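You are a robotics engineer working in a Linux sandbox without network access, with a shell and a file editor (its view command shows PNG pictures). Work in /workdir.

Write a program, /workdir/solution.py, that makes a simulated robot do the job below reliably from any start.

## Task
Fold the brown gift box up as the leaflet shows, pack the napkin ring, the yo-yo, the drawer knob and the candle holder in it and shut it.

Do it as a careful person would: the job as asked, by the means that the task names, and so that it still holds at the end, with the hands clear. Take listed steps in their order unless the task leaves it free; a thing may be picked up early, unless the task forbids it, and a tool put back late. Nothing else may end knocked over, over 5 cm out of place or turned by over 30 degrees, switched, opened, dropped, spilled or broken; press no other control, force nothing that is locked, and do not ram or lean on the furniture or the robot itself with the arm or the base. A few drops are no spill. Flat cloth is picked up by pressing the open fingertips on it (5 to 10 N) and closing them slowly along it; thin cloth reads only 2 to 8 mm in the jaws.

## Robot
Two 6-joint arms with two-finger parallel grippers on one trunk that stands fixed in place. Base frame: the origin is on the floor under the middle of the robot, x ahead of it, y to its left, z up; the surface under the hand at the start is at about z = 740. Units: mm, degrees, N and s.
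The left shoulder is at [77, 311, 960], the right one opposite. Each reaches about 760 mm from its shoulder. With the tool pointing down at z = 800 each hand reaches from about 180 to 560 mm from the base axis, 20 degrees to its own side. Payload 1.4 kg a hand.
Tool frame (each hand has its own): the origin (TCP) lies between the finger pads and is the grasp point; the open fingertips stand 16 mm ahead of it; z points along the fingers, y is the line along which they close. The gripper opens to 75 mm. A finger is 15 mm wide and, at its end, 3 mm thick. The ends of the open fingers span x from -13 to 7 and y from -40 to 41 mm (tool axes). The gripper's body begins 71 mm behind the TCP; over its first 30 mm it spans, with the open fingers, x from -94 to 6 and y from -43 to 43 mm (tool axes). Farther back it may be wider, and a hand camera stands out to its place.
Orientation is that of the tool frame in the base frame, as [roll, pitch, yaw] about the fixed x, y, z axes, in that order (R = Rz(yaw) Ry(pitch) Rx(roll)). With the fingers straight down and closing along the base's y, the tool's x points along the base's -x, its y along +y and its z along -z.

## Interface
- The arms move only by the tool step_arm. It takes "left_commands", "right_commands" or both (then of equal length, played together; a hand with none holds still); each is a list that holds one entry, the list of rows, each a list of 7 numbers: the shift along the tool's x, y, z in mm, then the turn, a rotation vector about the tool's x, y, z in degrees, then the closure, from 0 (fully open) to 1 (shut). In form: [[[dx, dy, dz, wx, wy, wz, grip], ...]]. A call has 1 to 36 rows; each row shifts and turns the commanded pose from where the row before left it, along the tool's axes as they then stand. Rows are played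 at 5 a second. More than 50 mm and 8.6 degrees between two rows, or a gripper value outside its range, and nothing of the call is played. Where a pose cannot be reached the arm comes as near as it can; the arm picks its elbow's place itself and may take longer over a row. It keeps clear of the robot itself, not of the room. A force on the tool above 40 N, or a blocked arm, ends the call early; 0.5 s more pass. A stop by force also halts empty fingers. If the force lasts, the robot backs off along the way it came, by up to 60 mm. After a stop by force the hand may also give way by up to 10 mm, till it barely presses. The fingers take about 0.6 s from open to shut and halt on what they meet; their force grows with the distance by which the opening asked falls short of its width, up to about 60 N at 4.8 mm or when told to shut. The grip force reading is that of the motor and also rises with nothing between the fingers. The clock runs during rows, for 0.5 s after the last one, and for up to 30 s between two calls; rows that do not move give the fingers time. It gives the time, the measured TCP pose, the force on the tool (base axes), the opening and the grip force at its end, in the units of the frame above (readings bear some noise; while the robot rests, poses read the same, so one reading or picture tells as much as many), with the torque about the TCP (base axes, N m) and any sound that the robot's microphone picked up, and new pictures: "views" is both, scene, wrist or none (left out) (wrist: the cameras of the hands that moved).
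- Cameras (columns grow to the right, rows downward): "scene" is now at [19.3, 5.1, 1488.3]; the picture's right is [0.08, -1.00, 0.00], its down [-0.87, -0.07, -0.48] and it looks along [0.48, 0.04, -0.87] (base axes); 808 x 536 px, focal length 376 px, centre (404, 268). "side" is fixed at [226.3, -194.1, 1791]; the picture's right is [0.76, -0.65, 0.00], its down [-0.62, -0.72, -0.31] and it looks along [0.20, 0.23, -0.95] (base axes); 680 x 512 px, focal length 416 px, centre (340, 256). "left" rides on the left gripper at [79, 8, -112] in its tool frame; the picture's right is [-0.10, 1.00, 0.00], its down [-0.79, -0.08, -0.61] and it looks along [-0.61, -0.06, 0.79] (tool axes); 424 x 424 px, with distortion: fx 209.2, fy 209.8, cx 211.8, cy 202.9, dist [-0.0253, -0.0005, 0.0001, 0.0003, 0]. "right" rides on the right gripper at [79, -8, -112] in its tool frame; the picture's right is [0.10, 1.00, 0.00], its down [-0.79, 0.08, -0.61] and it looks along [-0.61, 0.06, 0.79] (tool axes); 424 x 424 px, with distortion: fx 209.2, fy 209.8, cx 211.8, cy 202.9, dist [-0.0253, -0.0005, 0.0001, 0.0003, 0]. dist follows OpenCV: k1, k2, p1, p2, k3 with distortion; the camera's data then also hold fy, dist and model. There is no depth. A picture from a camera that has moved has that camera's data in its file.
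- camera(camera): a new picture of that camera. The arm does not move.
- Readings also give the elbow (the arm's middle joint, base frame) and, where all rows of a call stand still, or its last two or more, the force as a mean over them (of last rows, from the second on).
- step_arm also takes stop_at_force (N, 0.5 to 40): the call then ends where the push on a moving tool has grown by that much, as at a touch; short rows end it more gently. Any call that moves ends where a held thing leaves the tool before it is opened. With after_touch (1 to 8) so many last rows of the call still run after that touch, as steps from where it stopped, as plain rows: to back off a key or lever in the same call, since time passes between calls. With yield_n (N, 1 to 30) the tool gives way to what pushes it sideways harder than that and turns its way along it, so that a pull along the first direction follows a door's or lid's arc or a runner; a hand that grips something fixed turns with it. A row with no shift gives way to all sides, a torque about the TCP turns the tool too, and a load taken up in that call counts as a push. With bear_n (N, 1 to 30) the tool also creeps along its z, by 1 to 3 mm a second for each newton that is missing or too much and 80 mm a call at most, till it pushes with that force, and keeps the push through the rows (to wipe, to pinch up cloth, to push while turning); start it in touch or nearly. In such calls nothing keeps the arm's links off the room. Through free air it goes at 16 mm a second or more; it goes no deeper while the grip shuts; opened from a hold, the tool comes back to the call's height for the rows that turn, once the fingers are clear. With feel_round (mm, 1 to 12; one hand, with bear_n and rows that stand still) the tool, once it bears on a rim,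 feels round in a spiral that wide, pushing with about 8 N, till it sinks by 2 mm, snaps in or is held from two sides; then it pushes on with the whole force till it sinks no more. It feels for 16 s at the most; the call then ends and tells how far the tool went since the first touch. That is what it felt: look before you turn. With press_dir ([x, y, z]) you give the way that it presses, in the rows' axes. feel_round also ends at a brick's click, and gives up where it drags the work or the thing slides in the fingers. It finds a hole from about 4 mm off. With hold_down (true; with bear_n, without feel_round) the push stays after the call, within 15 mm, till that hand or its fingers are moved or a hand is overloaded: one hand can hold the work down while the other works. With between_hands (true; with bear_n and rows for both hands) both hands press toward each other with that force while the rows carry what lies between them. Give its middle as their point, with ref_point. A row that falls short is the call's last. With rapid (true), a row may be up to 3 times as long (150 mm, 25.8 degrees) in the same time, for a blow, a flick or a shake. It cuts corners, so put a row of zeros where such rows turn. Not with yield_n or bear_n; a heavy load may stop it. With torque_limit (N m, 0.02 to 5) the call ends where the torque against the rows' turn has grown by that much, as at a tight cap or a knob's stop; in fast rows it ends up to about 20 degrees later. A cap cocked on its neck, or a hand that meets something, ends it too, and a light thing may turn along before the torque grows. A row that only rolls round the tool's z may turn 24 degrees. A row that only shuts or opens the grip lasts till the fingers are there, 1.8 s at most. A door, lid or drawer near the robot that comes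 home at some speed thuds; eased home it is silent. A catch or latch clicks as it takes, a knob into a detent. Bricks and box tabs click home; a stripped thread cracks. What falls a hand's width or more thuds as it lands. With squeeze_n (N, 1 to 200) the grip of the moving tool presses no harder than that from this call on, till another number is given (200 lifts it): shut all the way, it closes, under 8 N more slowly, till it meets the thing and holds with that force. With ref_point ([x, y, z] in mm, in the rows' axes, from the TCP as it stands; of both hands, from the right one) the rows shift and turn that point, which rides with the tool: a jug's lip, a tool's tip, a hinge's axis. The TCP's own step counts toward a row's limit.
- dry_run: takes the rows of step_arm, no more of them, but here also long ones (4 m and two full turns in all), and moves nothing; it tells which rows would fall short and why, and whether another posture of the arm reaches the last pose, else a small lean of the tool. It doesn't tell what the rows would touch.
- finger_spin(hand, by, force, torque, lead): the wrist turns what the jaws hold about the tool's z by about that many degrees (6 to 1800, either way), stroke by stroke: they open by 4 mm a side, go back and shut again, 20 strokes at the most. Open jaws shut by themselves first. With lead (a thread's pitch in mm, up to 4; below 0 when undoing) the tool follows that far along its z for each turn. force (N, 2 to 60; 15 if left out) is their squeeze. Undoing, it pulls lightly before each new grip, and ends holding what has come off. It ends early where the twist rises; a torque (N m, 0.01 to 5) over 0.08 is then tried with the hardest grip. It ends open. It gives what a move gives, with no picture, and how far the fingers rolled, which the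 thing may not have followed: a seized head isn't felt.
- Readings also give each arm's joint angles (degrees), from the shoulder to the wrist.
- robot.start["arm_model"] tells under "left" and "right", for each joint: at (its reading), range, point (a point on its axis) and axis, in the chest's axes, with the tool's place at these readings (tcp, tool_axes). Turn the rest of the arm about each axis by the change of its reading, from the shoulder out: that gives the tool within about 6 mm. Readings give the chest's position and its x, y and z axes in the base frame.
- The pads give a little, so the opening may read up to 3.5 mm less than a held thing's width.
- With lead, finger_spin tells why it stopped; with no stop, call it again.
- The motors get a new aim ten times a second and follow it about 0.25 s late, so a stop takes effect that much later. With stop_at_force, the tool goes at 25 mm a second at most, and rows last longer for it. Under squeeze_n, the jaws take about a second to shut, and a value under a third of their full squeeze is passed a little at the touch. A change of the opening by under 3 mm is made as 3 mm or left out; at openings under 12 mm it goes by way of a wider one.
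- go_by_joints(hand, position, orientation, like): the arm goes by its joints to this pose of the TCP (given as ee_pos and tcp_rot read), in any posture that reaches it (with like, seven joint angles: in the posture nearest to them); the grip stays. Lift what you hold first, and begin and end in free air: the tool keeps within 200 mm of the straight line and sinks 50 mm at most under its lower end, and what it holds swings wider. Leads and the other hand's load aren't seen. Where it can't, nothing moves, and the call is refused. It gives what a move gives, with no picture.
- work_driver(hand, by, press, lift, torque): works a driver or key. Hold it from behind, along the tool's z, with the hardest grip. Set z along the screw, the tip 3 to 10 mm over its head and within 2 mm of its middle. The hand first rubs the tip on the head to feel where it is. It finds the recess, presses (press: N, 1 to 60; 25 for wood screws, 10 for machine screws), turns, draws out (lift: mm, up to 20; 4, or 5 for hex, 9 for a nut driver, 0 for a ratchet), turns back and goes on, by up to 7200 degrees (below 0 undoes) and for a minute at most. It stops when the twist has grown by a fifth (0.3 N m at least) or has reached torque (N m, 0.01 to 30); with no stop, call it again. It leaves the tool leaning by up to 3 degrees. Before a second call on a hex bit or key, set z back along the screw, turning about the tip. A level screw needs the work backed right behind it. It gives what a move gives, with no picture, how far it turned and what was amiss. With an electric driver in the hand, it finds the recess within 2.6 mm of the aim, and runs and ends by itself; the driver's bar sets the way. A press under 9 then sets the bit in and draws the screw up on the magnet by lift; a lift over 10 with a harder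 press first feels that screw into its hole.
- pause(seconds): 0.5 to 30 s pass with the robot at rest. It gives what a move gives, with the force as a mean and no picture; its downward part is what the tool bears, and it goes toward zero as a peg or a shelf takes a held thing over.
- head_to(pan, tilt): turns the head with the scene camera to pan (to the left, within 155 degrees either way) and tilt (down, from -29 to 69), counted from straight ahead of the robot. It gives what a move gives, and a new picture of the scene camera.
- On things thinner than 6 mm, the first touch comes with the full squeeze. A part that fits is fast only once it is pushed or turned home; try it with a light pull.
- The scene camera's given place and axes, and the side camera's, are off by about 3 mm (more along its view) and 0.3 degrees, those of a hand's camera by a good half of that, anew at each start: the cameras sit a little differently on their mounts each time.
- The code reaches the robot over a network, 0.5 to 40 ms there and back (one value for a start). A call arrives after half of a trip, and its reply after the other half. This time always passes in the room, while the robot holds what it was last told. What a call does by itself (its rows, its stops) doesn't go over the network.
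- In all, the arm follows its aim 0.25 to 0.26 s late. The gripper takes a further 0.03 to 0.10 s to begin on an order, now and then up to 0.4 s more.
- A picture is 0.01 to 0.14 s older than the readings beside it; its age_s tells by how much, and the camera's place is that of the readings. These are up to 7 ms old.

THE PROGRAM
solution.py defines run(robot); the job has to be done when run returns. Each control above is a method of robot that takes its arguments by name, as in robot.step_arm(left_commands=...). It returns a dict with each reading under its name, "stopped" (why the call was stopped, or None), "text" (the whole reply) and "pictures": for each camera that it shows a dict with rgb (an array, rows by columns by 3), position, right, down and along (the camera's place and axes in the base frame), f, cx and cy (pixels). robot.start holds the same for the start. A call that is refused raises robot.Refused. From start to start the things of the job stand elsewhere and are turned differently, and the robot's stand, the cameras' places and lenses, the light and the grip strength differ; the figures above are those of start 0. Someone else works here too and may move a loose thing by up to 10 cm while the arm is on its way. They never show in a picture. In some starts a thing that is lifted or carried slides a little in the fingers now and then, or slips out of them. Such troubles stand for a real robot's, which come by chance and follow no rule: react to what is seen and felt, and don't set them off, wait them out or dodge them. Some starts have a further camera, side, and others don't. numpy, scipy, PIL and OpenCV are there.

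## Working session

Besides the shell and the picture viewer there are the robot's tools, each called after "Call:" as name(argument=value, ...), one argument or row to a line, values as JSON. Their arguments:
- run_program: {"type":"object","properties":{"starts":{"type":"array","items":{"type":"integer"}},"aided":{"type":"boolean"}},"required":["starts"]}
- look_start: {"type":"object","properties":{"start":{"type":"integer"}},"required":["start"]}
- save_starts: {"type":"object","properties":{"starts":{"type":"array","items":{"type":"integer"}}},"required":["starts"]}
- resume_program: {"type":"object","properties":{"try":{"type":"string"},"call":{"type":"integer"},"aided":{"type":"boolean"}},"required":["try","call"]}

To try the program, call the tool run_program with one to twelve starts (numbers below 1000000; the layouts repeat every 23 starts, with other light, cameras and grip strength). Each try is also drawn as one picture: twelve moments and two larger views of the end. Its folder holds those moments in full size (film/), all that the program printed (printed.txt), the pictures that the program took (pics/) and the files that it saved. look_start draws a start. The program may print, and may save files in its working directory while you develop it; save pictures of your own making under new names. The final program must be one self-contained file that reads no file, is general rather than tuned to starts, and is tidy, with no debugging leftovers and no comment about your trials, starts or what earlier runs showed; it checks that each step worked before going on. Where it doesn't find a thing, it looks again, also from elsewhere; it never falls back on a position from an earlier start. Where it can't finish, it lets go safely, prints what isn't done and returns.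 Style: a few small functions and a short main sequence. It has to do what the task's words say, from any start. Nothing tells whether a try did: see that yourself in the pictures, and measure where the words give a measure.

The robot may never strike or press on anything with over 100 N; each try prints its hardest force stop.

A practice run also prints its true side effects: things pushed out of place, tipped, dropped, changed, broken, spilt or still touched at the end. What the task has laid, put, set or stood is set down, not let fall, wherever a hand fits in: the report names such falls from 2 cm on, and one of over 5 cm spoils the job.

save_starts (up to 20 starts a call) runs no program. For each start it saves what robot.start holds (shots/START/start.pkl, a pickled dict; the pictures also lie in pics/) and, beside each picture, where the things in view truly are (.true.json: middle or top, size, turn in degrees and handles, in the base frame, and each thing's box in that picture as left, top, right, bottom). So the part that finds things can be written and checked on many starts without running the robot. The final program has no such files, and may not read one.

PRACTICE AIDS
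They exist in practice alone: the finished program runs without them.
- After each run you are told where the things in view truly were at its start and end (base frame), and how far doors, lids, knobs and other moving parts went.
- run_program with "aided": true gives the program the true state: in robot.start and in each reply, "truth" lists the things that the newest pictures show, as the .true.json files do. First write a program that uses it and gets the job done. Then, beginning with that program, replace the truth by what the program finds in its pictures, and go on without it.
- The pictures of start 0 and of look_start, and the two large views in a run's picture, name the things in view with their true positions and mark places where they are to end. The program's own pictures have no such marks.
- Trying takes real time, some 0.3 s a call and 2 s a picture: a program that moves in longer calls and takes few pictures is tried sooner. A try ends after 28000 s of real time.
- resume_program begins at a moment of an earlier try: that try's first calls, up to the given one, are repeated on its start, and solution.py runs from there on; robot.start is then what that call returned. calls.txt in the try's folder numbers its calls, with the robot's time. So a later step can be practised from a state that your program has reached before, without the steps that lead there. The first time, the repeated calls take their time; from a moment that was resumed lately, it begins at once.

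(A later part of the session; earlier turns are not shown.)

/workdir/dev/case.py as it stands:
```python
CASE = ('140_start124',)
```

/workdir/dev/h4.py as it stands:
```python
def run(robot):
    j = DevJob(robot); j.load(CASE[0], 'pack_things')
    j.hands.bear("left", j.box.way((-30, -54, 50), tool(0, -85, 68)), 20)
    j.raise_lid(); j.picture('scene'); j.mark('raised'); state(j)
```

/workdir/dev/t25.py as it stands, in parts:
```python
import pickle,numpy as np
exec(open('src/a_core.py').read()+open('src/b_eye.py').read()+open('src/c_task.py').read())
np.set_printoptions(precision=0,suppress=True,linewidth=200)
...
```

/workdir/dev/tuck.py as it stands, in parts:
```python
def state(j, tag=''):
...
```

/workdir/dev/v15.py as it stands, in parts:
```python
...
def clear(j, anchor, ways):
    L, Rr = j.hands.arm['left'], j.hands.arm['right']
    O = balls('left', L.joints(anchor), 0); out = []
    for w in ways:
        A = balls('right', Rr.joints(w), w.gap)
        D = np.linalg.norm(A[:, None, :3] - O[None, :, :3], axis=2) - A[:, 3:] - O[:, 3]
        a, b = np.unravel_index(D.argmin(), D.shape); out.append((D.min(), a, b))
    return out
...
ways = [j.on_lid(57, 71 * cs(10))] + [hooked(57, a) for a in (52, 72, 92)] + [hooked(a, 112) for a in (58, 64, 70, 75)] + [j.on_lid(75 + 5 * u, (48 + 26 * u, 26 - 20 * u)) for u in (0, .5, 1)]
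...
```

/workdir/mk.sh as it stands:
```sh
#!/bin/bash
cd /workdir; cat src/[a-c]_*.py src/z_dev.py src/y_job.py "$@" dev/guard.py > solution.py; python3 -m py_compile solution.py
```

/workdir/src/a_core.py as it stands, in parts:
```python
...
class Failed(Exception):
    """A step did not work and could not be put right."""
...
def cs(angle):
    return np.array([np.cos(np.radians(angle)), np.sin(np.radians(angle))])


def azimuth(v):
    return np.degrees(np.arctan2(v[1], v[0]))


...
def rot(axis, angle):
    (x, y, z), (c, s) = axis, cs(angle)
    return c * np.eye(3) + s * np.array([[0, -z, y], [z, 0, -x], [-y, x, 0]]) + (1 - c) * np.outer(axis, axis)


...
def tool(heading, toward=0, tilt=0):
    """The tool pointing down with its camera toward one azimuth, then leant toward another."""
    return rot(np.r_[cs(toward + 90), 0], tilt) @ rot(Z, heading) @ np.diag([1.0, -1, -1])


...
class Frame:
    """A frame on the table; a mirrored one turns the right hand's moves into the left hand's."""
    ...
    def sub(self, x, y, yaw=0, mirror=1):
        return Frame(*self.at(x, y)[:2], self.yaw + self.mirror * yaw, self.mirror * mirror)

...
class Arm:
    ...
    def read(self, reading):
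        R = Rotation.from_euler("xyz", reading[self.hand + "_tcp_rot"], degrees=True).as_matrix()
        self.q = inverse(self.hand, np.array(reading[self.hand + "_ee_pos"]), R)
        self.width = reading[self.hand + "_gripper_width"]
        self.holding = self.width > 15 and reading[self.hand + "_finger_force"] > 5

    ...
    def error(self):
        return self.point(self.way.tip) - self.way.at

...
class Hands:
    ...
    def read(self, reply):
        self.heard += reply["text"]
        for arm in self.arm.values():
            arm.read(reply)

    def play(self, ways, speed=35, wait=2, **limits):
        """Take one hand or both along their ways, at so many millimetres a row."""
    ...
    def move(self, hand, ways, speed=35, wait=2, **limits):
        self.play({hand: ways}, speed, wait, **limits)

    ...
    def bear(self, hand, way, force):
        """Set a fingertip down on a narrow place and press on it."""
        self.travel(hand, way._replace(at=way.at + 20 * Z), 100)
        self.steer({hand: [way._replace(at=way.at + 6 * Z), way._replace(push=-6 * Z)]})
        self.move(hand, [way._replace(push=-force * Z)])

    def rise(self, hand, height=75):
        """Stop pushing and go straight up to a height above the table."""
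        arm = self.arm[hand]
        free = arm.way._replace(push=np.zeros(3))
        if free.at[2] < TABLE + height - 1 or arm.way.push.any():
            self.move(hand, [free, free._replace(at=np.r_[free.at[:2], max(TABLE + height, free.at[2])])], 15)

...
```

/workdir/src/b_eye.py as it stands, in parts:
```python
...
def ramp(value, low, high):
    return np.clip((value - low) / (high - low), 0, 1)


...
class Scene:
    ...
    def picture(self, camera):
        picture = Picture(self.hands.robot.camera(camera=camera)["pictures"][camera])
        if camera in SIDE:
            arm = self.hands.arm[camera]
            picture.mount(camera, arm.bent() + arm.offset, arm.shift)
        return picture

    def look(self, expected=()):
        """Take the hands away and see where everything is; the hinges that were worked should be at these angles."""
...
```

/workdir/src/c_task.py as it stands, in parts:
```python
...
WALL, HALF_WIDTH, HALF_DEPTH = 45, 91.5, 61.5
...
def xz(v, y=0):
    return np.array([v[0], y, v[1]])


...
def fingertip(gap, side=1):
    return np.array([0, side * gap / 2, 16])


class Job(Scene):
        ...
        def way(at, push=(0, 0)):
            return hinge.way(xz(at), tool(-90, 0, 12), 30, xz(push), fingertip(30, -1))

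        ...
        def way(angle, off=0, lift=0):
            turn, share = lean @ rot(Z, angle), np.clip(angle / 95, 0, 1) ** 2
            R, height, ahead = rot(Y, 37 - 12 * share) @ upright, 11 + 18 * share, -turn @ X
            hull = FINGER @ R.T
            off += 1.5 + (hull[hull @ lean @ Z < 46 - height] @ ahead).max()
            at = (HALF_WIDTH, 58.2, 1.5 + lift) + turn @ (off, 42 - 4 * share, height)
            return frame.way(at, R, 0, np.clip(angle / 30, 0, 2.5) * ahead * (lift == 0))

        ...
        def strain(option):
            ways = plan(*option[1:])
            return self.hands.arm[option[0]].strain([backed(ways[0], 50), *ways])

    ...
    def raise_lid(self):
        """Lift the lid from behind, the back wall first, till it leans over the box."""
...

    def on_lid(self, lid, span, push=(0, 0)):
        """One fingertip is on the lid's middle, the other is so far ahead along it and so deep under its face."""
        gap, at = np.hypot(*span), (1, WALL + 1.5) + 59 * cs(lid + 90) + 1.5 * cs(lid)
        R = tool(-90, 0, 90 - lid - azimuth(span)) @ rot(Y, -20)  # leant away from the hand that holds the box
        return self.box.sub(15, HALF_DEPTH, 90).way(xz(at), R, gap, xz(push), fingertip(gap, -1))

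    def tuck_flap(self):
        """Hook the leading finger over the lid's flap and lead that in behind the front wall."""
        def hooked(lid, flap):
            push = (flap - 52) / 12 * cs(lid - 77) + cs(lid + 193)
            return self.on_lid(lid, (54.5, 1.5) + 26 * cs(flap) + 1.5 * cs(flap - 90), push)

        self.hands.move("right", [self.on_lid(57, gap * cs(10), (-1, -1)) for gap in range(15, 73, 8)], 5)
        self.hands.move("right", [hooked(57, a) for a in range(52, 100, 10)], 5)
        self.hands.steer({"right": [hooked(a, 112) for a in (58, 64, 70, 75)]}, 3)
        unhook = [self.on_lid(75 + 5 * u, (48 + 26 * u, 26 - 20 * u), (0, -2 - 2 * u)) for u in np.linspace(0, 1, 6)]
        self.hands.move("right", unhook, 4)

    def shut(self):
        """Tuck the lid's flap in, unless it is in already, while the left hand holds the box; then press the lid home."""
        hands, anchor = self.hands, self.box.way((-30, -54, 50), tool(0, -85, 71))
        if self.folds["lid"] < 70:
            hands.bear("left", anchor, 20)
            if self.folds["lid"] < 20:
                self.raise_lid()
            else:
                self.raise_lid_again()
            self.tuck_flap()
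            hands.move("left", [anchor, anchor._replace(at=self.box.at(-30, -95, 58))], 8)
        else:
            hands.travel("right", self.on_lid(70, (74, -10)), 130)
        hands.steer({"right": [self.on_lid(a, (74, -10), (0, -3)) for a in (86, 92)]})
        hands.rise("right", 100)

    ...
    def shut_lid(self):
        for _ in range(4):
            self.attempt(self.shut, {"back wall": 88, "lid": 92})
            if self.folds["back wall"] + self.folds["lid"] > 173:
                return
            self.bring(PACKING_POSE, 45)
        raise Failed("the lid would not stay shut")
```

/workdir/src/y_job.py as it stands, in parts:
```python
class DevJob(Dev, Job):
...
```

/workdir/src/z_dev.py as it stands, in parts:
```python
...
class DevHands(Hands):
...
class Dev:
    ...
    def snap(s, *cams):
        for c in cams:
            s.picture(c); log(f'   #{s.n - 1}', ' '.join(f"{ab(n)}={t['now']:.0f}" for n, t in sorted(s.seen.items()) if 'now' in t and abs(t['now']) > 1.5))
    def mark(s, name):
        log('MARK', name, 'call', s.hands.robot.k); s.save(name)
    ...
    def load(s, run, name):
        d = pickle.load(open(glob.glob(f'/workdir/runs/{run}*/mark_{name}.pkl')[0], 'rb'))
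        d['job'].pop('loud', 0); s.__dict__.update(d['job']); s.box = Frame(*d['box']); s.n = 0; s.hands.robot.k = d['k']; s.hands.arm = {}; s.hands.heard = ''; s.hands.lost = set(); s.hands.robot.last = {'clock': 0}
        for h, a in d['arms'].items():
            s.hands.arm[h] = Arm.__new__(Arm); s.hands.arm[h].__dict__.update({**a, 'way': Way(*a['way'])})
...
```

```bash
cd /workdir && cat > dev/h5.py <<'EOF'
def astride(j, lid, behind, span, push=(0, 0)):
    gap, at = np.hypot(*span), (1, WALL + 1.5) + (113.5 - behind) * cs(lid + 90) + 1.5 * cs(lid)
    R = tool(-90, 0, 90 - lid - azimuth(span)) @ rot(Y, -LEAN)
    return j.box.sub(15, HALF_DEPTH, 90).way(xz(at), R, gap, xz(push), fingertip(gap, -1))
LEAN = 12
def run(robot):
    j = DevJob(robot); j.load('146_start124', 'raised'); H = j.hands
    H.move('right', [astride(j, 57, 54.5 - 0.33 * (gap - 15), gap * cs(6), (-1, -1)) for gap in range(15, 76, 6)], 5); state(j, 'open')
    H.move('right', [astride(j, 57, 35, 75 * cs(32), (0, -1))], 5); state(j, 'round')
    for lid, ahead, deep, force in ((57, 20, 39, 0), (57, 13, 42, 1.5), (57, 6, 43, 3), (57, -1, 41, 4.5), (57, -6, 37, 6), (62, -7, 33, 7), (67, -7, 30, 7), (72, -7, 28, 7), (77, -7, 24, 6)):
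        H.move('right', [astride(j, lid, 54 - ahead, (54, deep), (force, -1.5))], 5); state(j, f'{lid} {ahead} {deep}')
    j.snap('scene', 'left')
EOF
./mk.sh dev/tuck.py dev/h5.py
```

```text
(no output)
```

Call:
resume_program(
  try="146_start124",
  call=635,
  aided=true,
)

```text
start 124: the program ran to its end; ended at 1192 s after 27 calls; force stops 0; side effects: gift box roll is still touched; gift box lid is still touched; gift box flap is still touched; picture: runs/147_start124/film.png
truly, at the start (base frame, mm): brown gift box middle [408.0, -135.0, 741.0], turned -64.0 degrees; napkin ring middle [454.0, 169.0, 754.0], turned 12.0 degrees; brown gift box inside top [409.0, -134.0, 743.0], turned -64.0 degrees; yo-yo middle [358.0, 172.0, 754.0], turned 93.0 degrees; drawer knob middle [327.0, -356.0, 753.0], turned -112.0 degrees; candle holder middle [425.0, -428.0, 753.0], turned -164.0 degrees; brown gift box left front ear middle [280.0, -70.0, 741.0], turned to -0.0 degrees (shut 90.0, open 0.0); brown gift box left side middle [358.0, -32.0, 741.0], turned to 0.0 degrees (shut 90.0, open 0.0); brown gift box inner wall middle [286.0, -194.0, 741.0], turned to 0.0 degrees (shut 90.0, open 0.0); brown gift box left back ear middle [433.0, 4.0, 741.0], turned to 0.0 degrees (shut 90.0, open 0.0); brown gift box wall top middle [309.0, -183.0, 741.0], turned to -0.0 degrees (shut 90.0, open 0.0); brown gift box right front ear middle [379.0, -276.0, 741.0], turned to -0.0 degrees (shut 90.0, open 0.0); brown gift box front wall middle [332.0, -172.0, 741.0], turned to -0.0 degrees (shut 90.0, open 0.0); brown gift box right side middle [457.0, -238.0, 741.0], turned to 0.0 degrees (shut 90.0, open 0.0); brown gift box back wall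 middle [484.0, -98.0, 741.0], turned to -0.0 degrees (shut 90.0, open 0.0); brown gift box left lid wing middle [512.0, 30.0, 741.0], turned to 0.0 degrees (shut 90.0, open 0.0)
truly, at the end (base frame, mm): brown gift box middle [336.0, -9.0, 741.0], turned 180.0 degrees; napkin ring middle [323.0, 10.0, 757.0], turned -43.0 degrees; brown gift box inside top [336.0, -11.0, 743.0], turned 180.0 degrees; yo-yo middle [285.0, -19.0, 757.0], turned 143.0 degrees; drawer knob middle [379.0, 9.0, 756.0], turned -173.0 degrees; candle holder middle [354.0, -38.0, 756.0], turned 137.0 degrees; brown gift box wall top middle [337.0, 49.0, 787.0], turned to 89.7 degrees (shut 90.0, open 0.0); brown gift box lid middle [336.0, -54.0, 828.0], turned to 61.0 degrees (shut 90.0, open 0.0); brown gift box front wall middle [337.0, 53.0, 764.0], turned to 89.5 degrees (shut 90.0, open 0.0); brown gift box inner wall middle [337.0, 46.0, 764.0], turned to 89.4 degrees (shut 90.0, open 0.0); brown gift box right lid wing middle [253.0, -39.0, 820.0], turned to 103.2 degrees (shut 90.0, open 0.0); brown gift box lid flap middle [336.0, -2.0, 866.0], turned to 70.9 degrees (shut 90.0, open 0.0); brown gift box right back ear middle [270.0, -65.0, 764.0], turned to 94.6 degrees (shut 90.0, open 0.0); brown gift box back wall middle [336.0, -80.0, 762.0], turned to 66.8 degrees (shut 90.0, open 0.0); brown gift box right side middle [245.0, -9.0, 764.0], turned to 89.2 degrees (shut 90.0, open 0.0); brown gift box right front ear middle [273.0, 50.0, 764.0], turned to 89.6 degrees (shut 90.0, open 0.0)
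truly, parts that move: brown gift box left front ear turns from 90 (shut) to 0 (open) degrees: -0 at the start, -0 to -0 on the way, -0 at the end; brown gift box left side turns from 90 (shut) to 0 (open) degrees: 0 at the start, 0 to 89.2 on the way, 89.2 at the end; brown gift box inner wall turns from 90 (shut) to 0 (open) degrees: 0 at the start, 0 to 91.5 on the way, 89.4 at the end; brown gift box left back ear turns from 90 (shut) to 0 (open) degrees: 0 at the start, 0 to 89.5 on the way, 89.5 at the end; brown gift box wall top turns from 90 (shut) to 0 (open) degrees: -0 at the start, -0 to 89.7 on the way, 89.7 at the end; brown gift box right front ear turns from 90 (shut) to 0 (open) degrees: -0 at the start, -0 to 90.5 on the way, 89.6 at the end; brown gift box front wall turns from 90 (shut) to 0 (open) degrees: -0 at the start, -0 to 90.6 on the way, 89.5 at the end; brown gift box right side turns from 90 (shut) to 0 (open) degrees: 0 at the start, 0 to 89.2 on the way, 89.2 at the end
```

```bash
cd /workdir && cat runs/147_start124/log.txt | cut -c1-200
```

```text
    open #0 B91 A60 F49 edge(-72,91) tip(-64,118) along 21 off 22 e [-1.  6. -5.] push [-0. -1. -1.] F [1. 4. 2.] box [336.  -9.] 180 clr 36
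    round #1 B90 A58 F49 edge(-70,97) tip(-74,90) along 43 off -5 e [-2.  4. -1.] push [ 0.  0. -1.] F [2. 4. 0.] box [336.  -9.] 180 clr 16
   TEXT ['run', 'run'] ['stopped in row 4 (right hand): the held thing left the tool; the commanded pose is now the measured one']
    57 20 39 #2 B90 A53 F68 edge(-62,95) tip(-62,89) along 41 off -5 e [-1.  8.  3.] push [ 0.  0. -2.] F [1. 3. 4.] box [336.  -9.] 180 clr 23
    57 13 42 #3 B84 A54 F64 edge(-58,96) tip(-60,85) along 44 off -9 e [-2.  5.  5.] push [ 0.  2. -2.] F [1. 2. 4.] box [336.  -9.] 180 clr 21
    57 6 43 #4 B81 A54 F63 edge(-57,95) tip(-58,83) along 44 off -10 e [1. 2. 7.] push [ 0.  3. -2.] F [-0. -6. 10.] box [336.  -9.] 180 clr 21
   TEXT ['run', 'run'] ['stopped in row 4 (right hand): the held thing left the tool; the commanded pose is now the measured one']
    57 -1 41 #5 B80 A52 F64 edge(-53,100) tip(-54,89) along 43 off -10 e [-0. -0. 14.] push [ 0.  5. -2.] F [ 2. -4. 11.] box [336.  -9.] 180 clr 31
   TEXT ['run', 'run'] ['stopped in row 3 (right hand): the held thing left the tool; the commanded pose is now the measured one']
    57 -6 37 #6 B73 A43 F104 edge(-23,97) tip(-25,78) along 54 off -8 e [-1. 21.  8.] push [ 0.  6. -2.] F [1. 2. 8.] box [336.  -9.] 180 clr 48
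    62 -7 33 #7 B66 A32 F70 edge(-16,132) tip(-5,61) along 40 off -72 e [ 2. 40.  2.] push [ 0.  7. -2.] F [-1.  1.  5.] box [336.  -9.] 180 clr 45
    67 -7 30 #8 B65 A34 F69 edge(-18,129) tip(-4,58) along 39 off -73 e [ 2. 41.  4.] push [ 0.  7. -2.] F [1. 3. 4.] box [336.  -9.] 180 clr 41
    72 -7 28 #9 B66 A37 F69 edge(-23,123) tip(-4,53) along 38 off -72 e [ 3. 41.  8.] push [ 0.  7. -2.] F [2. 4. 4.] box [336.  -9.] 180 clr 34
    77 -7 24 #10 B66 A38 F71 edge(-25,121) tip(-3,52) along 38 off -72 e [ 3. 42. 12.] push [ 0.  6. -2.] F [1. 4. 6.] box [336.  -9.] 180 clr 31
   #11 BW=67 F=71 FW=90 IW=89 LID=61 RBE=94 RFE=90 RS=89 RW=103 WT=90
   #12 BW=67 F=71 FW=90 IW=89 LID=61 RBE=95 RFE=90 RS=89 RW=103 WT=90
```

```bash
cd /workdir && cat > dev/h5.py <<'EOF'
def astride(j, lid, span, push=(0, 0)):
    gap, at = np.hypot(*span), (1, WALL + 1.5) + S * cs(lid + 90) + 1.5 * cs(lid)
    R = tool(-90, 0, 90 - lid - azimuth(span)) @ rot(Y, -LEAN)
    return j.box.sub(15, HALF_DEPTH, 90).way(xz(at), R, gap, xz(push), fingertip(gap, -1))
LEAN, S = 12, 62
def run(robot):
    j = DevJob(robot); j.load('146_start124', 'raised'); H = j.hands
    def hooked(lid, flap, lever):
        push = (flap - 52) / 10 * cs(lid - 77) + (0, -1)
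        return astride(j, lid, (113.5 - S, 1.5) + lever * cs(flap) + 1.5 * cs(flap - 90), push)
    H.move('right', [astride(j, 57, gap * cs(10), (-1, -1)) for gap in range(15, 73, 8)], 5); state(j, 'open')
    extra = np.zeros(3); arm = H.arm['right']
    for lid, flap, lever in ((57, 52, 29), (57, 64, 30), (57, 76, 30), (57, 88, 30), (58, 100, 29), (60, 110, 28), (65, 110, 27), (70, 110, 26), (75, 110, 26)):
        way = hooked(lid, flap, lever)
        for k in range(4):
            H.move('right', [way._replace(push=way.push + extra)], 5, 1)
            extra -= 0.18 * arm.error(); extra *= 4 / max(np.linalg.norm(extra), 4)
            if np.linalg.norm(arm.error()) < 3: break
        state(j, f'{lid} {flap} {lever} x{k + 1}')
    j.snap('scene', 'left')
EOF
./mk.sh dev/tuck.py dev/h5.py
```

```text
(no output)
```

Call:
resume_program(
  try="146_start124",
  call=635,
  aided=true,
)

```text
start 124: the program ran to its end; ended at 1188 s after 31 calls; force stops 0; side effects: gift box roll is still touched; gift box lid is still touched; gift box flap is still touched; picture: runs/148_start124/film.png
truly, at the start (base frame, mm): brown gift box middle [408.0, -135.0, 741.0], turned -64.0 degrees; napkin ring middle [454.0, 169.0, 754.0], turned 12.0 degrees; brown gift box inside top [409.0, -134.0, 743.0], turned -64.0 degrees; yo-yo middle [358.0, 172.0, 754.0], turned 93.0 degrees; drawer knob middle [327.0, -356.0, 753.0], turned -112.0 degrees; candle holder middle [425.0, -428.0, 753.0], turned -164.0 degrees; brown gift box left front ear middle [280.0, -70.0, 741.0], turned to -0.0 degrees (shut 90.0, open 0.0); brown gift box left side middle [358.0, -32.0, 741.0], turned to 0.0 degrees (shut 90.0, open 0.0); brown gift box inner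 wall middle [286.0, -194.0, 741.0], turned to 0.0 degrees (shut 90.0, open 0.0); brown gift box left back ear middle [433.0, 4.0, 741.0], turned to 0.0 degrees (shut 90.0, open 0.0); brown gift box wall top middle [309.0, -183.0, 741.0], turned to -0.0 degrees (shut 90.0, open 0.0); brown gift box right front ear middle [379.0, -276.0, 741.0], turned to -0.0 degrees (shut 90.0, open 0.0); brown gift box front wall middle [332.0, -172.0, 741.0], turned to -0.0 degrees (shut 90.0, open 0.0); brown gift box right side middle [457.0, -238.0, 741.0], turned to 0.0 degrees (shut 90.0, open 0.0); brown gift box back wall middle [484.0, -98.0, 741.0], turned to -0.0 degrees (shut 90.0, open 0.0); brown gift box left lid wing middle [512.0, 30.0, 741.0], turned to 0.0 degrees (shut 90.0, open 0.0)
truly, at the end (base frame, mm): brown gift box middle [336.0, -9.0, 741.0], turned 180.0 degrees; brown gift box wall top middle [337.0, 49.0, 787.0], turned to 89.7 degrees (shut 90.0, open 0.0); brown gift box lid flap middle [336.0, 31.0, 794.0], turned to 118.1 degrees (shut 90.0, open 0.0); brown gift box lid middle [336.0, -19.0, 799.0], turned to 81.2 degrees (shut 90.0, open 0.0); brown gift box front wall middle [337.0, 52.0, 764.0], turned to 89.9 degrees (shut 90.0, open 0.0); brown gift box inner wall middle [337.0, 45.0, 764.0], turned to 89.4 degrees (shut 90.0, open 0.0); brown gift box right lid wing middle [253.0, -12.0, 784.0], turned to 102.4 degrees (shut 90.0, open 0.0); brown gift box right front ear middle [273.0, 49.0, 764.0], turned to 89.6 degrees (shut 90.0, open 0.0); brown gift box right side middle [244.0, -9.0, 764.0], turned to 89.2 degrees (shut 90.0, open 0.0); brown gift box left lid wing middle [420.0, -13.0, 784.0], turned to 102.4 degrees (shut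 90.0, open 0.0); brown gift box back wall middle [336.0, -73.0, 764.0], turned to 85.9 degrees (shut 90.0, open 0.0); brown gift box right back ear middle [270.0, -68.0, 764.0], turned to 89.2 degrees (shut 90.0, open 0.0); brown gift box left side middle [428.0, -10.0, 764.0], turned to 89.2 degrees (shut 90.0, open 0.0); box leaflet middle [711.0, 282.0, 873.0], turned -74.0 degrees
truly, parts that move: brown gift box left front ear turns from 90 (shut) to 0 (open) degrees: -0 at the start, -0 to -0 on the way, -0 at the end; brown gift box left side turns from 90 (shut) to 0 (open) degrees: 0 at the start, 0 to 89.2 on the way, 89.2 at the end; brown gift box inner wall turns from 90 (shut) to 0 (open) degrees: 0 at the start, 0 to 90.3 on the way, 89.4 at the end; brown gift box left back ear turns from 90 (shut) to 0 (open) degrees: 0 at the start, 0 to 90.1 on the way, 89.2 at the end; brown gift box wall top turns from 90 (shut) to 0 (open) degrees: -0 at the start, -0 to 89.7 on the way, 89.7 at the end; brown gift box right front ear turns from 90 (shut) to 0 (open) degrees: -0 at the start, -0 to 90.6 on the way, 89.6 at the end; brown gift box front wall turns from 90 (shut) to 0 (open) degrees: -0 at the start, -0 to 90.5 on the way, 89.9 at the end; brown gift box right side turns from 90 (shut) to 0 (open) degrees: 0 at the start, 0 to 89.2 on the way, 89.2 at the end
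```

```bash
cd /workdir && cat runs/148_start124/log.txt | cut -c1-200
```

```text
    open #0 B90 A60 F49 edge(-72,91) tip(-51,105) along 12 off 7 e [-1.  3. -3.] push [-0. -1. -1.] F [2. 4. 2.] box [336.  -9.] 180 clr 47
    57 52 29 x4 #1 B90 A62 F50 edge(-73,87) tip(-62,99) along 22 off 7 e [-2. -1. -2.] push [1. 1. 0.] F [-0.  0.  2.] box [336.  -9.] 180 clr 36
    57 64 30 x1 #2 B88 A62 F59 edge(-69,80) tip(-60,94) along 22 off 7 e [-2.  0. -1.] push [ 2.  2. -0.] F [-0.  2.  1.] box [336.  -9.] 180 clr 34
    57 76 30 x1 #3 B84 A64 F66 edge(-64,72) tip(-55,88) along 20 off 7 e [-1.  0. -1.] push [ 2.  3. -0.] F [0. 1. 1.] box [336.  -9.] 180 clr 35
    57 88 30 x1 #4 B84 A64 F77 edge(-59,66) tip(-53,85) along 19 off 7 e [-1. -2. -1.] push [ 2.  4. -0.] F [1. 0. 1.] box [336.  -9.] 180 clr 35
    58 100 29 x4 #5 B84 A65 F93 edge(-51,60) tip(-48,81) along 17 off 6 e [-2. -2. -1.] push [ 3.  7. -1.] F [-1. -2.  3.] box [336.  -9.] 180 clr 35
    60 110 28 x4 #6 B84 A67 F112 edge(-39,54) tip(-43,74) along 16 off 5 e [-3. -1. -2.] push [ 3.  8. -1.] F [ 1. -1.  2.] box [336.  -9.] 180 clr 34
    65 110 27 x1 #7 B84 A70 F114 edge(-38,48) tip(-44,67) along 18 off 5 e [-2.  1. -1.] push [ 3.  8. -0.] F [ 0. -3.  2.] box [336.  -9.] 180 clr 23
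    70 110 26 x1 #8 B85 A73 F117 edge(-37,44) tip(-44,59) along 20 off 4 e [-1.  2. -0.] push [3. 7. 0.] F [ 0. -1.  2.] box [336.  -9.] 180 clr 12
    75 110 26 x1 #9 B86 A77 F118 edge(-36,37) tip(-44,50) along 22 off 4 e [-0.  3.  1.] push [3. 7. 1.] F [ 0. -1.  1.] box [336.  -9.] 180 clr -3
   #10 BW=86 F=118 FW=90 IW=89 LBE=89 LS=89 LW=102 LID=81 RBE=89 RFE=90 RS=89 RW=102 WT=90
   #11 BW=86 F=118 FW=90 IW=89 LS=89 LW=102 LID=81 RBE=89 RFE=90 RS=89 RW=102 WT=90
```

```bash
cd /workdir && python3 - <<'EOF'
p='src/c_task.py'; s=open(p).read()
a=s.index("    def on_lid(self"); b=s.index("    def shut(self):")
s=s[:a]+'''    def on_lid(self, lid, span, push=(0, 0)):
        """One fingertip is on the lid's middle, the other is so far ahead along it and so deep under its face."""
        gap, at = np.hypot(*span), (1, WALL + 1.5) + 62 * cs(lid + 90) + 1.5 * cs(lid)
        R = tool(-90, 0, 90 - lid - azimuth(span)) @ rot(Y, -10 * ramp(span[1], 0, 20))  # clear of the other hand
        return self.box.sub(15, HALF_DEPTH, 90).way(xz(at), R, gap, xz(push), fingertip(gap, -1))

    def tuck_flap(self):
        """Hook the leading finger over the lid's flap, fold that under while the lid is high, and lead it in."""
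        def hooked(lid, flap):
            lever, push = np.interp(lid, (55, 70), (30, 26)), (flap - 52) / 10 * cs(lid - 77) + (0, -1)
            return self.on_lid(lid, (51.5, 1.5) + lever * cs(flap) + 1.5 * cs(flap - 90), push)

        self.hands.move("right", [self.on_lid(55, gap * cs(10), (-1, -1)) for gap in range(15, 73, 8)], 5)
        self.hands.steer({"right": [hooked(55, a) for a in (52, 64, 76, 88, 98)] + [hooked(a, 104) for a in (58, 64, 69, 73)]}, 4)
        unhook = [self.on_lid(73 + 7 * u, (48 + 26 * u, 26 - 20 * u), (0, -2 - 2 * u)) for u in np.linspace(0, 1, 6)]
        self.hands.move("right", unhook, 4)

'''+s[b:]
s=s.replace("tool(0, -85, 71))","tool(0, -85, 68))")
open(p,'w').write(s)
EOF
cat > dev/h6.py <<'EOF'
def steer(self, ways, most=8):
    extra = {hand: np.zeros(3) for hand in ways}
    for n, step in enumerate(zip(*ways.values())):
        for k in range(4):
            self.play({hand: [way._replace(push=way.push + extra[hand])] for hand, way in zip(ways, step)}, 5, 1)
            for hand in ways:
                extra[hand] -= 0.18 * self.arm[hand].error()
                extra[hand] *= most / max(np.linalg.norm(extra[hand]), most)
            if all(np.linalg.norm(self.arm[hand].error()) < 3 for hand in ways):
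                break
        if most == 4 and n in (0, 2, 4, 5, 6, 8): state(self.job, f'{n} x{k + 1}')
DevHands.steer = steer
def run(robot):
    j = DevJob(robot); j.load(CASE[0], CASE[1]); H = j.hands; box = j.box
    if CASE[1] == 'raised':
        j.T = pickle.load(open(glob.glob(f'/workdir/runs/{CASE[0]}/mark_raised.pkl')[0], 'rb'))['job']['T']
        anchor = H.arm['left'].way._replace(push=np.zeros(3))
    else:
        anchor = j.box.way((-30, -54, 50), tool(0, -85, 68)); H.bear('left', anchor, 20); j.raise_lid(); j.picture('scene'); j.mark('raised')
    j.box = box.sub(0, CASE[2]); j.box.origin[2] += CASE[3]
    tilt = Frame.sub
    def sub(self, *a):
        f = tilt(self, *a); f.origin[2] = self.origin[2]; return f
    Frame.sub = sub
    j.tuck_flap(); state(j, 'unhooked')
    H.move("left", [anchor, anchor._replace(at=box.at(-30, -95, 58))], 8)
    H.steer({"right": [j.on_lid(a, (74, -10), (0, -3)) for a in (86, 92)]}); H.rise('right', 100)
    Frame.sub = tilt; j.box = box; j.look({"back wall": 88, "lid": 92, 'flap': 85})
EOF
cat > /tmp/case.sh <<'EOF'
#!/bin/bash
cd /workdir; echo "CASE = ('$1', '$2', $3, $4)" > dev/case.py; ./mk.sh dev/case.py dev/tuck.py dev/h6.py
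EOF
chmod +x /tmp/case.sh; /tmp/case.sh 146_start124 raised 0 0
cat > dev/v17.py <<'EOF'
__name__ = 'x'
exec(open('/workdir/dev/v15.py').read())
for dx in (-25, -12, 0, 12):
  for yaw in (-4, 0, 4):
    j.box = Frame(340 + dx, -5, -180 + yaw); R = j.hands.arm['right']
    def hooked(lid, flap):
        lever, push = np.interp(lid, (55, 70), (30, 26)), (flap - 52) / 10 * cs(lid - 77) + (0, -1)
        return j.on_lid(lid, (51.5, 1.5) + lever * cs(flap) + 1.5 * cs(flap - 90), push)
    ws = [hooked(55, 52), hooked(58, 104), hooked(73, 104)]; a = j.box.way((-30, -54, 50), tool(0, -85, 68))
    print(dx, yaw, [round(R.strain([w._replace(push=w.push + j.box.R @ e) for e in ((0, 4, 0), (0, 0, -4), (4, 0, 0))])) for w in ws], round(R.strain([j.on_lid(92, (74, -10), (0, -11))])), [round(c[0]) for c in clear(j, a, ws)])
EOF
python3 dev/v17.py
```

```text
-25 -4 [0, 0, 0] 0 [36, 32, -3]
-25 0 [0, 0, 0] 0 [36, 32, -3]
-25 4 [0, 0, 0] 0 [36, 32, -3]
-12 -4 [0, 0, 0] 0 [36, 32, -2]
-12 0 [0, 0, 0] 0 [36, 32, -3]
-12 4 [0, 0, 0] 0 [36, 32, -3]
0 -4 [0, 0, 0] 0 [36, 32, -2]
0 0 [0, 0, 0] 0 [36, 32, -3]
0 4 [0, 0, 0] 0 [36, 32, -3]
12 -4 [0, 0, 0] 0 [36, 32, -2]
12 0 [0, 0, 0] 0 [36, 32, -3]
12 4 [0, 0, 0] 0 [36, 32, -3]
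```

Call:
resume_program(
  try="146_start124",
  call=635,
  aided=true,
)

```text
start 124: the program ran to its end; ended at 1208 s after 34 calls; force stops 0; side effects: none; picture: runs/149_start124/film.png
truly, at the start (base frame, mm): brown gift box middle [408.0, -135.0, 741.0], turned -64.0 degrees; napkin ring middle [454.0, 169.0, 754.0], turned 12.0 degrees; brown gift box inside top [409.0, -134.0, 743.0], turned -64.0 degrees; yo-yo middle [358.0, 172.0, 754.0], turned 93.0 degrees; drawer knob middle [327.0, -356.0, 753.0], turned -112.0 degrees; candle holder middle [425.0, -428.0, 753.0], turned -164.0 degrees; brown gift box left front ear middle [280.0, -70.0, 741.0], turned to -0.0 degrees (shut 90.0, open 0.0); brown gift box left side middle [358.0, -32.0, 741.0], turned to 0.0 degrees (shut 90.0, open 0.0); brown gift box inner wall middle [286.0, -194.0, 741.0], turned to 0.0 degrees (shut 90.0, open 0.0); brown gift box left back ear middle [433.0, 4.0, 741.0], turned to 0.0 degrees (shut 90.0, open 0.0); brown gift box wall top middle [309.0, -183.0, 741.0], turned to -0.0 degrees (shut 90.0, open 0.0); brown gift box right front ear middle [379.0, -276.0, 741.0], turned to -0.0 degrees (shut 90.0, open 0.0); brown gift box front wall middle [332.0, -172.0, 741.0], turned to -0.0 degrees (shut 90.0, open 0.0); brown gift box right side middle [457.0, -238.0, 741.0], turned to 0.0 degrees (shut 90.0, open 0.0); brown gift box back wall middle [484.0, -98.0, 741.0], turned to -0.0 degrees (shut 90.0, open 0.0); brown gift box left lid wing middle [512.0, 30.0, 741.0], turned to 0.0 degrees (shut 90.0, open 0.0)
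truly, at the end (base frame, mm): brown gift box middle [333.0, -11.0, 741.0], turned 180.0 degrees; brown gift box inside top [333.0, -12.0, 743.0], turned 180.0 degrees; yo-yo middle [281.0, -21.0, 757.0], turned 143.0 degrees; candle holder middle [350.0, -40.0, 756.0], turned 137.0 degrees; brown gift box back wall middle [332.0, -73.0, 764.0], turned to 87.4 degrees (shut 90.0, open 0.0); brown gift box right back ear middle [266.0, -69.0, 764.0], turned to 89.4 degrees (shut 90.0, open 0.0); brown gift box wall top middle [333.0, 48.0, 787.0], turned to 90.5 degrees (shut 90.0, open 0.0); brown gift box front wall middle [333.0, 51.0, 764.0], turned to 89.3 degrees (shut 90.0, open 0.0); brown gift box left back ear middle [399.0, -69.0, 764.0], turned to 89.4 degrees (shut 90.0, open 0.0); brown gift box inner wall middle [333.0, 44.0, 764.0], turned to 88.6 degrees (shut 90.0, open 0.0); brown gift box lid flap middle [333.0, 39.0, 762.0], turned to 83.9 degrees (shut 90.0, open 0.0); brown gift box lid middle [333.0, -18.0, 783.0], turned to 95.7 degrees (shut 90.0, open 0.0); box leaflet middle [711.0, 282.0, 873.0], turned -74.0 degrees; brown gift box right lid wing middle [249.0, -16.0, 767.0], turned to 102.3 degrees (shut 90.0, open 0.0)
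truly, parts that move: brown gift box left front ear turns from 90 (shut) to 0 (open) degrees: -0 at the start, -0 to -0 on the way, -0 at the end; brown gift box left side turns from 90 (shut) to 0 (open) degrees: 0 at the start, 0 to 89.8 on the way, 89.8 at the end; brown gift box inner wall turns from 90 (shut) to 0 (open) degrees: 0 at the start, 0 to 90.3 on the way, 88.6 at the end; brown gift box left back ear turns from 90 (shut) to 0 (open) degrees: 0 at the start, 0 to 90.1 on the way, 89.4 at the end; brown gift box wall top turns from 90 (shut) to 0 (open) degrees: -0 at the start, -0 to 90.7 on the way, 90.5 at the end; brown gift box right front ear turns from 90 (shut) to 0 (open) degrees: -0 at the start, -0 to 90.6 on the way, 89.6 at the end; brown gift box front wall turns from 90 (shut) to 0 (open) degrees: -0 at the start, -0 to 90.5 on the way, 89.3 at the end; brown gift box right side turns from 90 (shut) to 0 (open) degrees: 0 at the start, 0 to 89.8 on the way, 89.8 at the end
```

```bash
cd /workdir && cat runs/149_start124/log.txt | cut -c1-200; /tmp/case.sh 146_start124 raised -4 -4
```

```text
    0 x1 #0 B90 A60 F50 edge(-72,92) tip(-60,103) along 23 off 7 e [-0. -1. -2.] push [ 0.  0. -1.] F [ 2.  3. -0.] box [336.  -9.] 180 clr 39
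    2 x1 #1 B84 A63 F66 edge(-64,75) tip(-54,92) along 19 off 7 e [-1. -0. -2.] push [ 0.  3. -1.] F [3. 2. 1.] box [336.  -9.] 180 clr 37
    4 x3 #2 B84 A63 F90 edge(-52,65) tip(-47,85) along 18 off 5 e [-1. -2. -2.] push [ 1.  6. -1.] F [ 1. -2.  2.] box [336.  -9.] 180 clr 39
    5 x1 #3 B84 A64 F99 edge(-46,61) tip(-45,81) along 18 off 5 e [-1. -1.  1.] push [ 1.  7. -0.] F [ 2. -1.  3.] box [336.  -9.] 180 clr 37
    6 x1 #4 B84 A69 F103 edge(-45,50) tip(-47,70) along 18 off 5 e [-1. -0. -1.] push [1. 7. 0.] F [ 2. -1.  3.] box [336.  -9.] 180 clr 25
    8 x1 #5 B86 A77 F105 edge(-44,35) tip(-49,54) along 18 off 4 e [-1.  0. -0.] push [2. 7. 1.] F [ 1. -1.  2.] box [336.  -9.] 180 clr 2
    unhooked #6 B87 A88 F88 edge(-52,13) tip(-66,59) along -8 off 17 e [ 3.  7. -5.] push [ 0.  0. -4.] F [-1.  0.  4.] box [336.  -9.] 180 clr 13
   #7 [334. -10. 180.] (-0.1 1.7 -0.0) BW=86/87 LID=89/96 F=85/84 []
```

Call:
resume_program(
  try="146_start124",
  call=635,
  aided=true,
)

```text
start 124: the program ran to its end; ended at 1218 s after 44 calls; force stops 0; side effects: none; picture: runs/150_start124/film.png
truly, at the start (base frame, mm): brown gift box middle [408.0, -135.0, 741.0], turned -64.0 degrees; napkin ring middle [454.0, 169.0, 754.0], turned 12.0 degrees; brown gift box inside top [409.0, -134.0, 743.0], turned -64.0 degrees; yo-yo middle [358.0, 172.0, 754.0], turned 93.0 degrees; drawer knob middle [327.0, -356.0, 753.0], turned -112.0 degrees; candle holder middle [425.0, -428.0, 753.0], turned -164.0 degrees; brown gift box left front ear middle [280.0, -70.0, 741.0], turned to -0.0 degrees (shut 90.0, open 0.0); brown gift box left side middle [358.0, -32.0, 741.0], turned to 0.0 degrees (shut 90.0, open 0.0); brown gift box inner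 wall middle [286.0, -194.0, 741.0], turned to 0.0 degrees (shut 90.0, open 0.0); brown gift box left back ear middle [433.0, 4.0, 741.0], turned to 0.0 degrees (shut 90.0, open 0.0); brown gift box wall top middle [309.0, -183.0, 741.0], turned to -0.0 degrees (shut 90.0, open 0.0); brown gift box right front ear middle [379.0, -276.0, 741.0], turned to -0.0 degrees (shut 90.0, open 0.0); brown gift box front wall middle [332.0, -172.0, 741.0], turned to -0.0 degrees (shut 90.0, open 0.0); brown gift box right side middle [457.0, -238.0, 741.0], turned to 0.0 degrees (shut 90.0, open 0.0); brown gift box back wall middle [484.0, -98.0, 741.0], turned to -0.0 degrees (shut 90.0, open 0.0); brown gift box left lid wing middle [512.0, 30.0, 741.0], turned to 0.0 degrees (shut 90.0, open 0.0)
truly, at the end (base frame, mm): brown gift box middle [331.0, -2.0, 741.0], turned -180.0 degrees; brown gift box inside top [331.0, -4.0, 743.0], turned -180.0 degrees; yo-yo middle [279.0, -12.0, 757.0], turned 143.0 degrees; candle holder middle [348.0, -30.0, 756.0], turned 138.0 degrees; brown gift box wall top middle [330.0, 57.0, 786.0], turned to 91.6 degrees (shut 90.0, open 0.0); brown gift box front wall middle [330.0, 60.0, 764.0], turned to 89.4 degrees (shut 90.0, open 0.0); brown gift box back wall middle [331.0, -64.0, 764.0], turned to 87.4 degrees (shut 90.0, open 0.0); brown gift box right back ear middle [265.0, -61.0, 764.0], turned to 89.4 degrees (shut 90.0, open 0.0); brown gift box inner wall middle [330.0, 53.0, 764.0], turned to 87.9 degrees (shut 90.0, open 0.0); brown gift box lid flap middle [330.0, 48.0, 762.0], turned to 83.2 degrees (shut 90.0, open 0.0); brown gift box left back ear middle [397.0, -60.0, 764.0], turned to 89.4 degrees (shut 90.0, open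 0.0); box leaflet middle [711.0, 282.0, 873.0], turned -74.0 degrees; brown gift box lid middle [331.0, -9.0, 783.0], turned to 95.9 degrees (shut 90.0, open 0.0)
truly, parts that move: brown gift box left front ear turns from 90 (shut) to 0 (open) degrees: -0 at the start, -0 to -0 on the way, -0 at the end; brown gift box left side turns from 90 (shut) to 0 (open) degrees: 0 at the start, 0 to 89.8 on the way, 89.8 at the end; brown gift box inner wall turns from 90 (shut) to 0 (open) degrees: 0 at the start, 0 to 90.3 on the way, 87.9 at the end; brown gift box left back ear turns from 90 (shut) to 0 (open) degrees: 0 at the start, 0 to 91.1 on the way, 89.4 at the end; brown gift box wall top turns from 90 (shut) to 0 (open) degrees: -0 at the start, -0 to 92 on the way, 91.6 at the end; brown gift box right front ear turns from 90 (shut) to 0 (open) degrees: -0 at the start, -0 to 90.6 on the way, 89.6 at the end; brown gift box front wall turns from 90 (shut) to 0 (open) degrees: -0 at the start, -0 to 90.5 on the way, 89.4 at the end; brown gift box right side turns from 90 (shut) to 0 (open) degrees: 0 at the start, 0 to 89.8 on the way, 89.8 at the end
```

```bash
cd /workdir && cat runs/150_start124/log.txt | cut -c1-200; /tmp/case.sh 146_start124 raised 4 4
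```

```text
    0 x4 #0 B90 A62 F49 edge(-74,85) tip(-57,101) along 16 off 9 e [ 0.  2. -2.] push [ 0. -2.  0.] F [2. 4. 1.] box [336.  -9.] 180 clr 36
    2 x1 #1 B84 A66 F58 edge(-68,73) tip(-54,92) along 15 off 8 e [-1. -0. -2.] push [ 2.  2. -1.] F [0. 1. 2.] box [336.  -9.] 180 clr 33
    4 x1 #2 B84 A66 F78 edge(-59,62) tip(-48,87) along 10 off 5 e [-1. -2.  0.] push [2. 5. 0.] F [ 1. -1.  2.] box [337.  -9.] 180 clr 35
    5 x4 #3 B86 A70 F88 edge(-56,51) tip(-47,80) along 7 off 3 e [-2. -2. -1.] push [ 3.  7. -1.] F [-1. -3.  2.] box [337. -10.] -180 clr 29
    6 x1 #4 B85 A70 F94 edge(-51,49) tip(-47,72) along 13 off 2 e [-2.  0.  2.] push [ 3.  7. -0.] F [ 0. -3.  4.] box [337. -10.] -180 clr 21
    8 x1 #5 B86 A79 F94 edge(-51,32) tip(-50,55) along 13 off 1 e [-2. -0.  1.] push [ 3.  7. -1.] F [-0. -1.  4.] box [337. -10.] -180 clr -3
    unhooked #6 B88 A91 F86 edge(-52,7) tip(-52,56) along -12 off 2 e [ 4. 21. -4.] push [ 0.  0. -4.] F [-1.  2.  5.] box [337. -10.] -180 clr 19
   #7 [332.  -2. 181.] (-0.3 1.0 0.6) BW=87/87 LID=86/96 F=85/83 []
```

Call:
resume_program(
  try="146_start124",
  call=635,
  aided=true,
)

```text
start 124: the program ran to its end; ended at 1205 s after 31 calls; force stops 0; side effects: none; picture: runs/151_start124/film.png
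truly, at the start (base frame, mm): brown gift box middle [408.0, -135.0, 741.0], turned -64.0 degrees; napkin ring middle [454.0, 169.0, 754.0], turned 12.0 degrees; brown gift box inside top [409.0, -134.0, 743.0], turned -64.0 degrees; yo-yo middle [358.0, 172.0, 754.0], turned 93.0 degrees; drawer knob middle [327.0, -356.0, 753.0], turned -112.0 degrees; candle holder middle [425.0, -428.0, 753.0], turned -164.0 degrees; brown gift box left front ear middle [280.0, -70.0, 741.0], turned to -0.0 degrees (shut 90.0, open 0.0); brown gift box left side middle [358.0, -32.0, 741.0], turned to 0.0 degrees (shut 90.0, open 0.0); brown gift box inner wall middle [286.0, -194.0, 741.0], turned to 0.0 degrees (shut 90.0, open 0.0); brown gift box left back ear middle [433.0, 4.0, 741.0], turned to 0.0 degrees (shut 90.0, open 0.0); brown gift box wall top middle [309.0, -183.0, 741.0], turned to -0.0 degrees (shut 90.0, open 0.0); brown gift box right front ear middle [379.0, -276.0, 741.0], turned to -0.0 degrees (shut 90.0, open 0.0); brown gift box front wall middle [332.0, -172.0, 741.0], turned to -0.0 degrees (shut 90.0, open 0.0); brown gift box right side middle [457.0, -238.0, 741.0], turned to 0.0 degrees (shut 90.0, open 0.0); brown gift box back wall middle [484.0, -98.0, 741.0], turned to -0.0 degrees (shut 90.0, open 0.0); brown gift box left lid wing middle [512.0, 30.0, 741.0], turned to 0.0 degrees (shut 90.0, open 0.0)
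truly, at the end (base frame, mm): brown gift box middle [337.0, -9.0, 741.0], turned 180.0 degrees; brown gift box inside top [337.0, -10.0, 743.0], turned 180.0 degrees; yo-yo middle [285.0, -18.0, 757.0], turned 143.0 degrees; candle holder middle [354.0, -37.0, 756.0], turned 137.0 degrees; brown gift box back wall middle [336.0, -71.0, 764.0], turned to 87.3 degrees (shut 90.0, open 0.0); brown gift box wall top middle [337.0, 50.0, 787.0], turned to 89.9 degrees (shut 90.0, open 0.0); brown gift box right back ear middle [270.0, -67.0, 764.0], turned to 89.3 degrees (shut 90.0, open 0.0); brown gift box front wall middle [337.0, 53.0, 764.0], turned to 89.3 degrees (shut 90.0, open 0.0); brown gift box left back ear middle [403.0, -67.0, 764.0], turned to 89.3 degrees (shut 90.0, open 0.0); brown gift box inner wall middle [337.0, 46.0, 764.0], turned to 89.2 degrees (shut 90.0, open 0.0); brown gift box lid flap middle [337.0, 42.0, 767.0], turned to 86.3 degrees (shut 90.0, open 0.0); brown gift box lid middle [337.0, -16.0, 786.0], turned to 93.2 degrees (shut 90.0, open 0.0); box leaflet middle [711.0, 282.0, 873.0], turned -74.0 degrees; brown gift box right lid wing middle [253.0, -13.0, 770.0], turned to 102.5 degrees (shut 90.0, open 0.0)
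truly, parts that move: brown gift box left front ear turns from 90 (shut) to 0 (open) degrees: -0 at the start, -0 to -0 on the way, -0 at the end; brown gift box left side turns from 90 (shut) to 0 (open) degrees: 0 at the start, 0 to 89.2 on the way, 89.2 at the end; brown gift box inner wall turns from 90 (shut) to 0 (open) degrees: 0 at the start, 0 to 90.3 on the way, 89.2 at the end; brown gift box left back ear turns from 90 (shut) to 0 (open) degrees: 0 at the start, 0 to 90.1 on the way, 89.3 at the end; brown gift box wall top turns from 90 (shut) to 0 (open) degrees: -0 at the start, -0 to 90.1 on the way, 89.9 at the end; brown gift box right front ear turns from 90 (shut) to 0 (open) degrees: -0 at the start, -0 to 90.6 on the way, 89.6 at the end; brown gift box front wall turns from 90 (shut) to 0 (open) degrees: -0 at the start, -0 to 90.5 on the way, 89.3 at the end; brown gift box right side turns from 90 (shut) to 0 (open) degrees: 0 at the start, 0 to 89.2 on the way, 89.2 at the end
```

```bash
cd /workdir && cat runs/151_start124/log.txt | cut -c1-200
```

```text
    0 x2 #0 B90 A56 F54 edge(-67,99) tip(-62,105) along 30 off 4 e [-1. -3. -1.] push [ 0.  1. -1.] F [1. 2. 2.] box [336.  -9.] 180 clr 40
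    2 x1 #1 B82 A57 F75 edge(-55,83) tip(-54,92) along 30 off 6 e [-1.  0. -2.] push [ 1.  3. -1.] F [2. 1. 2.] box [336.  -9.] 180 clr 43
    4 x1 #2 B83 A58 F96 edge(-46,72) tip(-46,85) along 26 off 6 e [-2. -1. -1.] push [ 1.  5. -2.] F [ 1. -0.  3.] box [336.  -9.] 180 clr 44
    5 x1 #3 B83 A60 F108 edge(-39,66) tip(-44,79) along 26 off 8 e [-2.  0. -1.] push [ 1.  6. -1.] F [ 2. -0.  1.] box [336.  -9.] 180 clr 41
    6 x1 #4 B84 A65 F110 edge(-39,57) tip(-47,69) along 26 off 9 e [-2.  0. -1.] push [ 1.  6. -1.] F [1. 0. 1.] box [336.  -9.] 180 clr 30
    8 x1 #5 B85 A73 F112 edge(-40,43) tip(-50,54) along 25 off 9 e [-2.  0. -0.] push [2. 6. 1.] F [ 0. -0.  2.] box [336.  -9.] 180 clr 8
    unhooked #6 B86 A79 F93 edge(-52,31) tip(-65,62) along 8 off 17 e [ 3.  7. -2.] push [ 0.  0. -4.] F [1. 0. 4.] box [336.  -9.] 180 clr 19
   #7 [339.  -8. 180.] (0.2 1.7 -0.3) BW=86/87 LID=89/93 F=85/86 []
```

```bash
cd /workdir && python3 - <<'EOF'
p='src/c_task.py'; s=open(p).read()
s=s.replace("62 * cs(lid + 90) + 1.5 * cs(lid)","62 * cs(lid + 90) + 4 * cs(lid)")
s=s.replace('''(58, 64, 69, 73)]}, 4)
''','''(58, 64, 69, 73)]}, 4)
        if self.hands.arm["right"].error()[2] > 7:
            raise Failed("the lid's flap is caught on the front wall")
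''')
open(p,'w').write(s)
EOF
cat > dev/h7.py <<'EOF'
exec(open('/workdir/dev/h6.py').read().split('def run')[0])
def run(robot):
    j = DevJob(robot); j.load(CASE[0], CASE[1]); H = j.hands; j.loud = ('shut',) * 0; j.picture('scene')
    tuck, sub0, first = j.tuck_flap, Frame.sub, [1]
    def sub(self, *a):
        f = sub0(self, *a); f.origin[2] = self.origin[2]; return f
    def bad():
        box = j.box
        if first:
            first.pop(); j.box = box.sub(0, CASE[2]); j.box.origin[2] += CASE[3]; Frame.sub = sub
        try: tuck()
        finally: j.box = box; Frame.sub = sub0
    j.tuck_flap = bad
    j.shut_lid()
EOF
cat > /tmp/case7.sh <<'EOF'
#!/bin/bash
cd /workdir; echo "CASE = ('$1', 'pack_things', $2, $3)" > dev/case.py; ./mk.sh dev/case.py dev/tuck.py dev/h7.py
EOF
chmod +x /tmp/case7.sh; /tmp/case7.sh 140_start124 -8 -8
```

```text
(no output)
```

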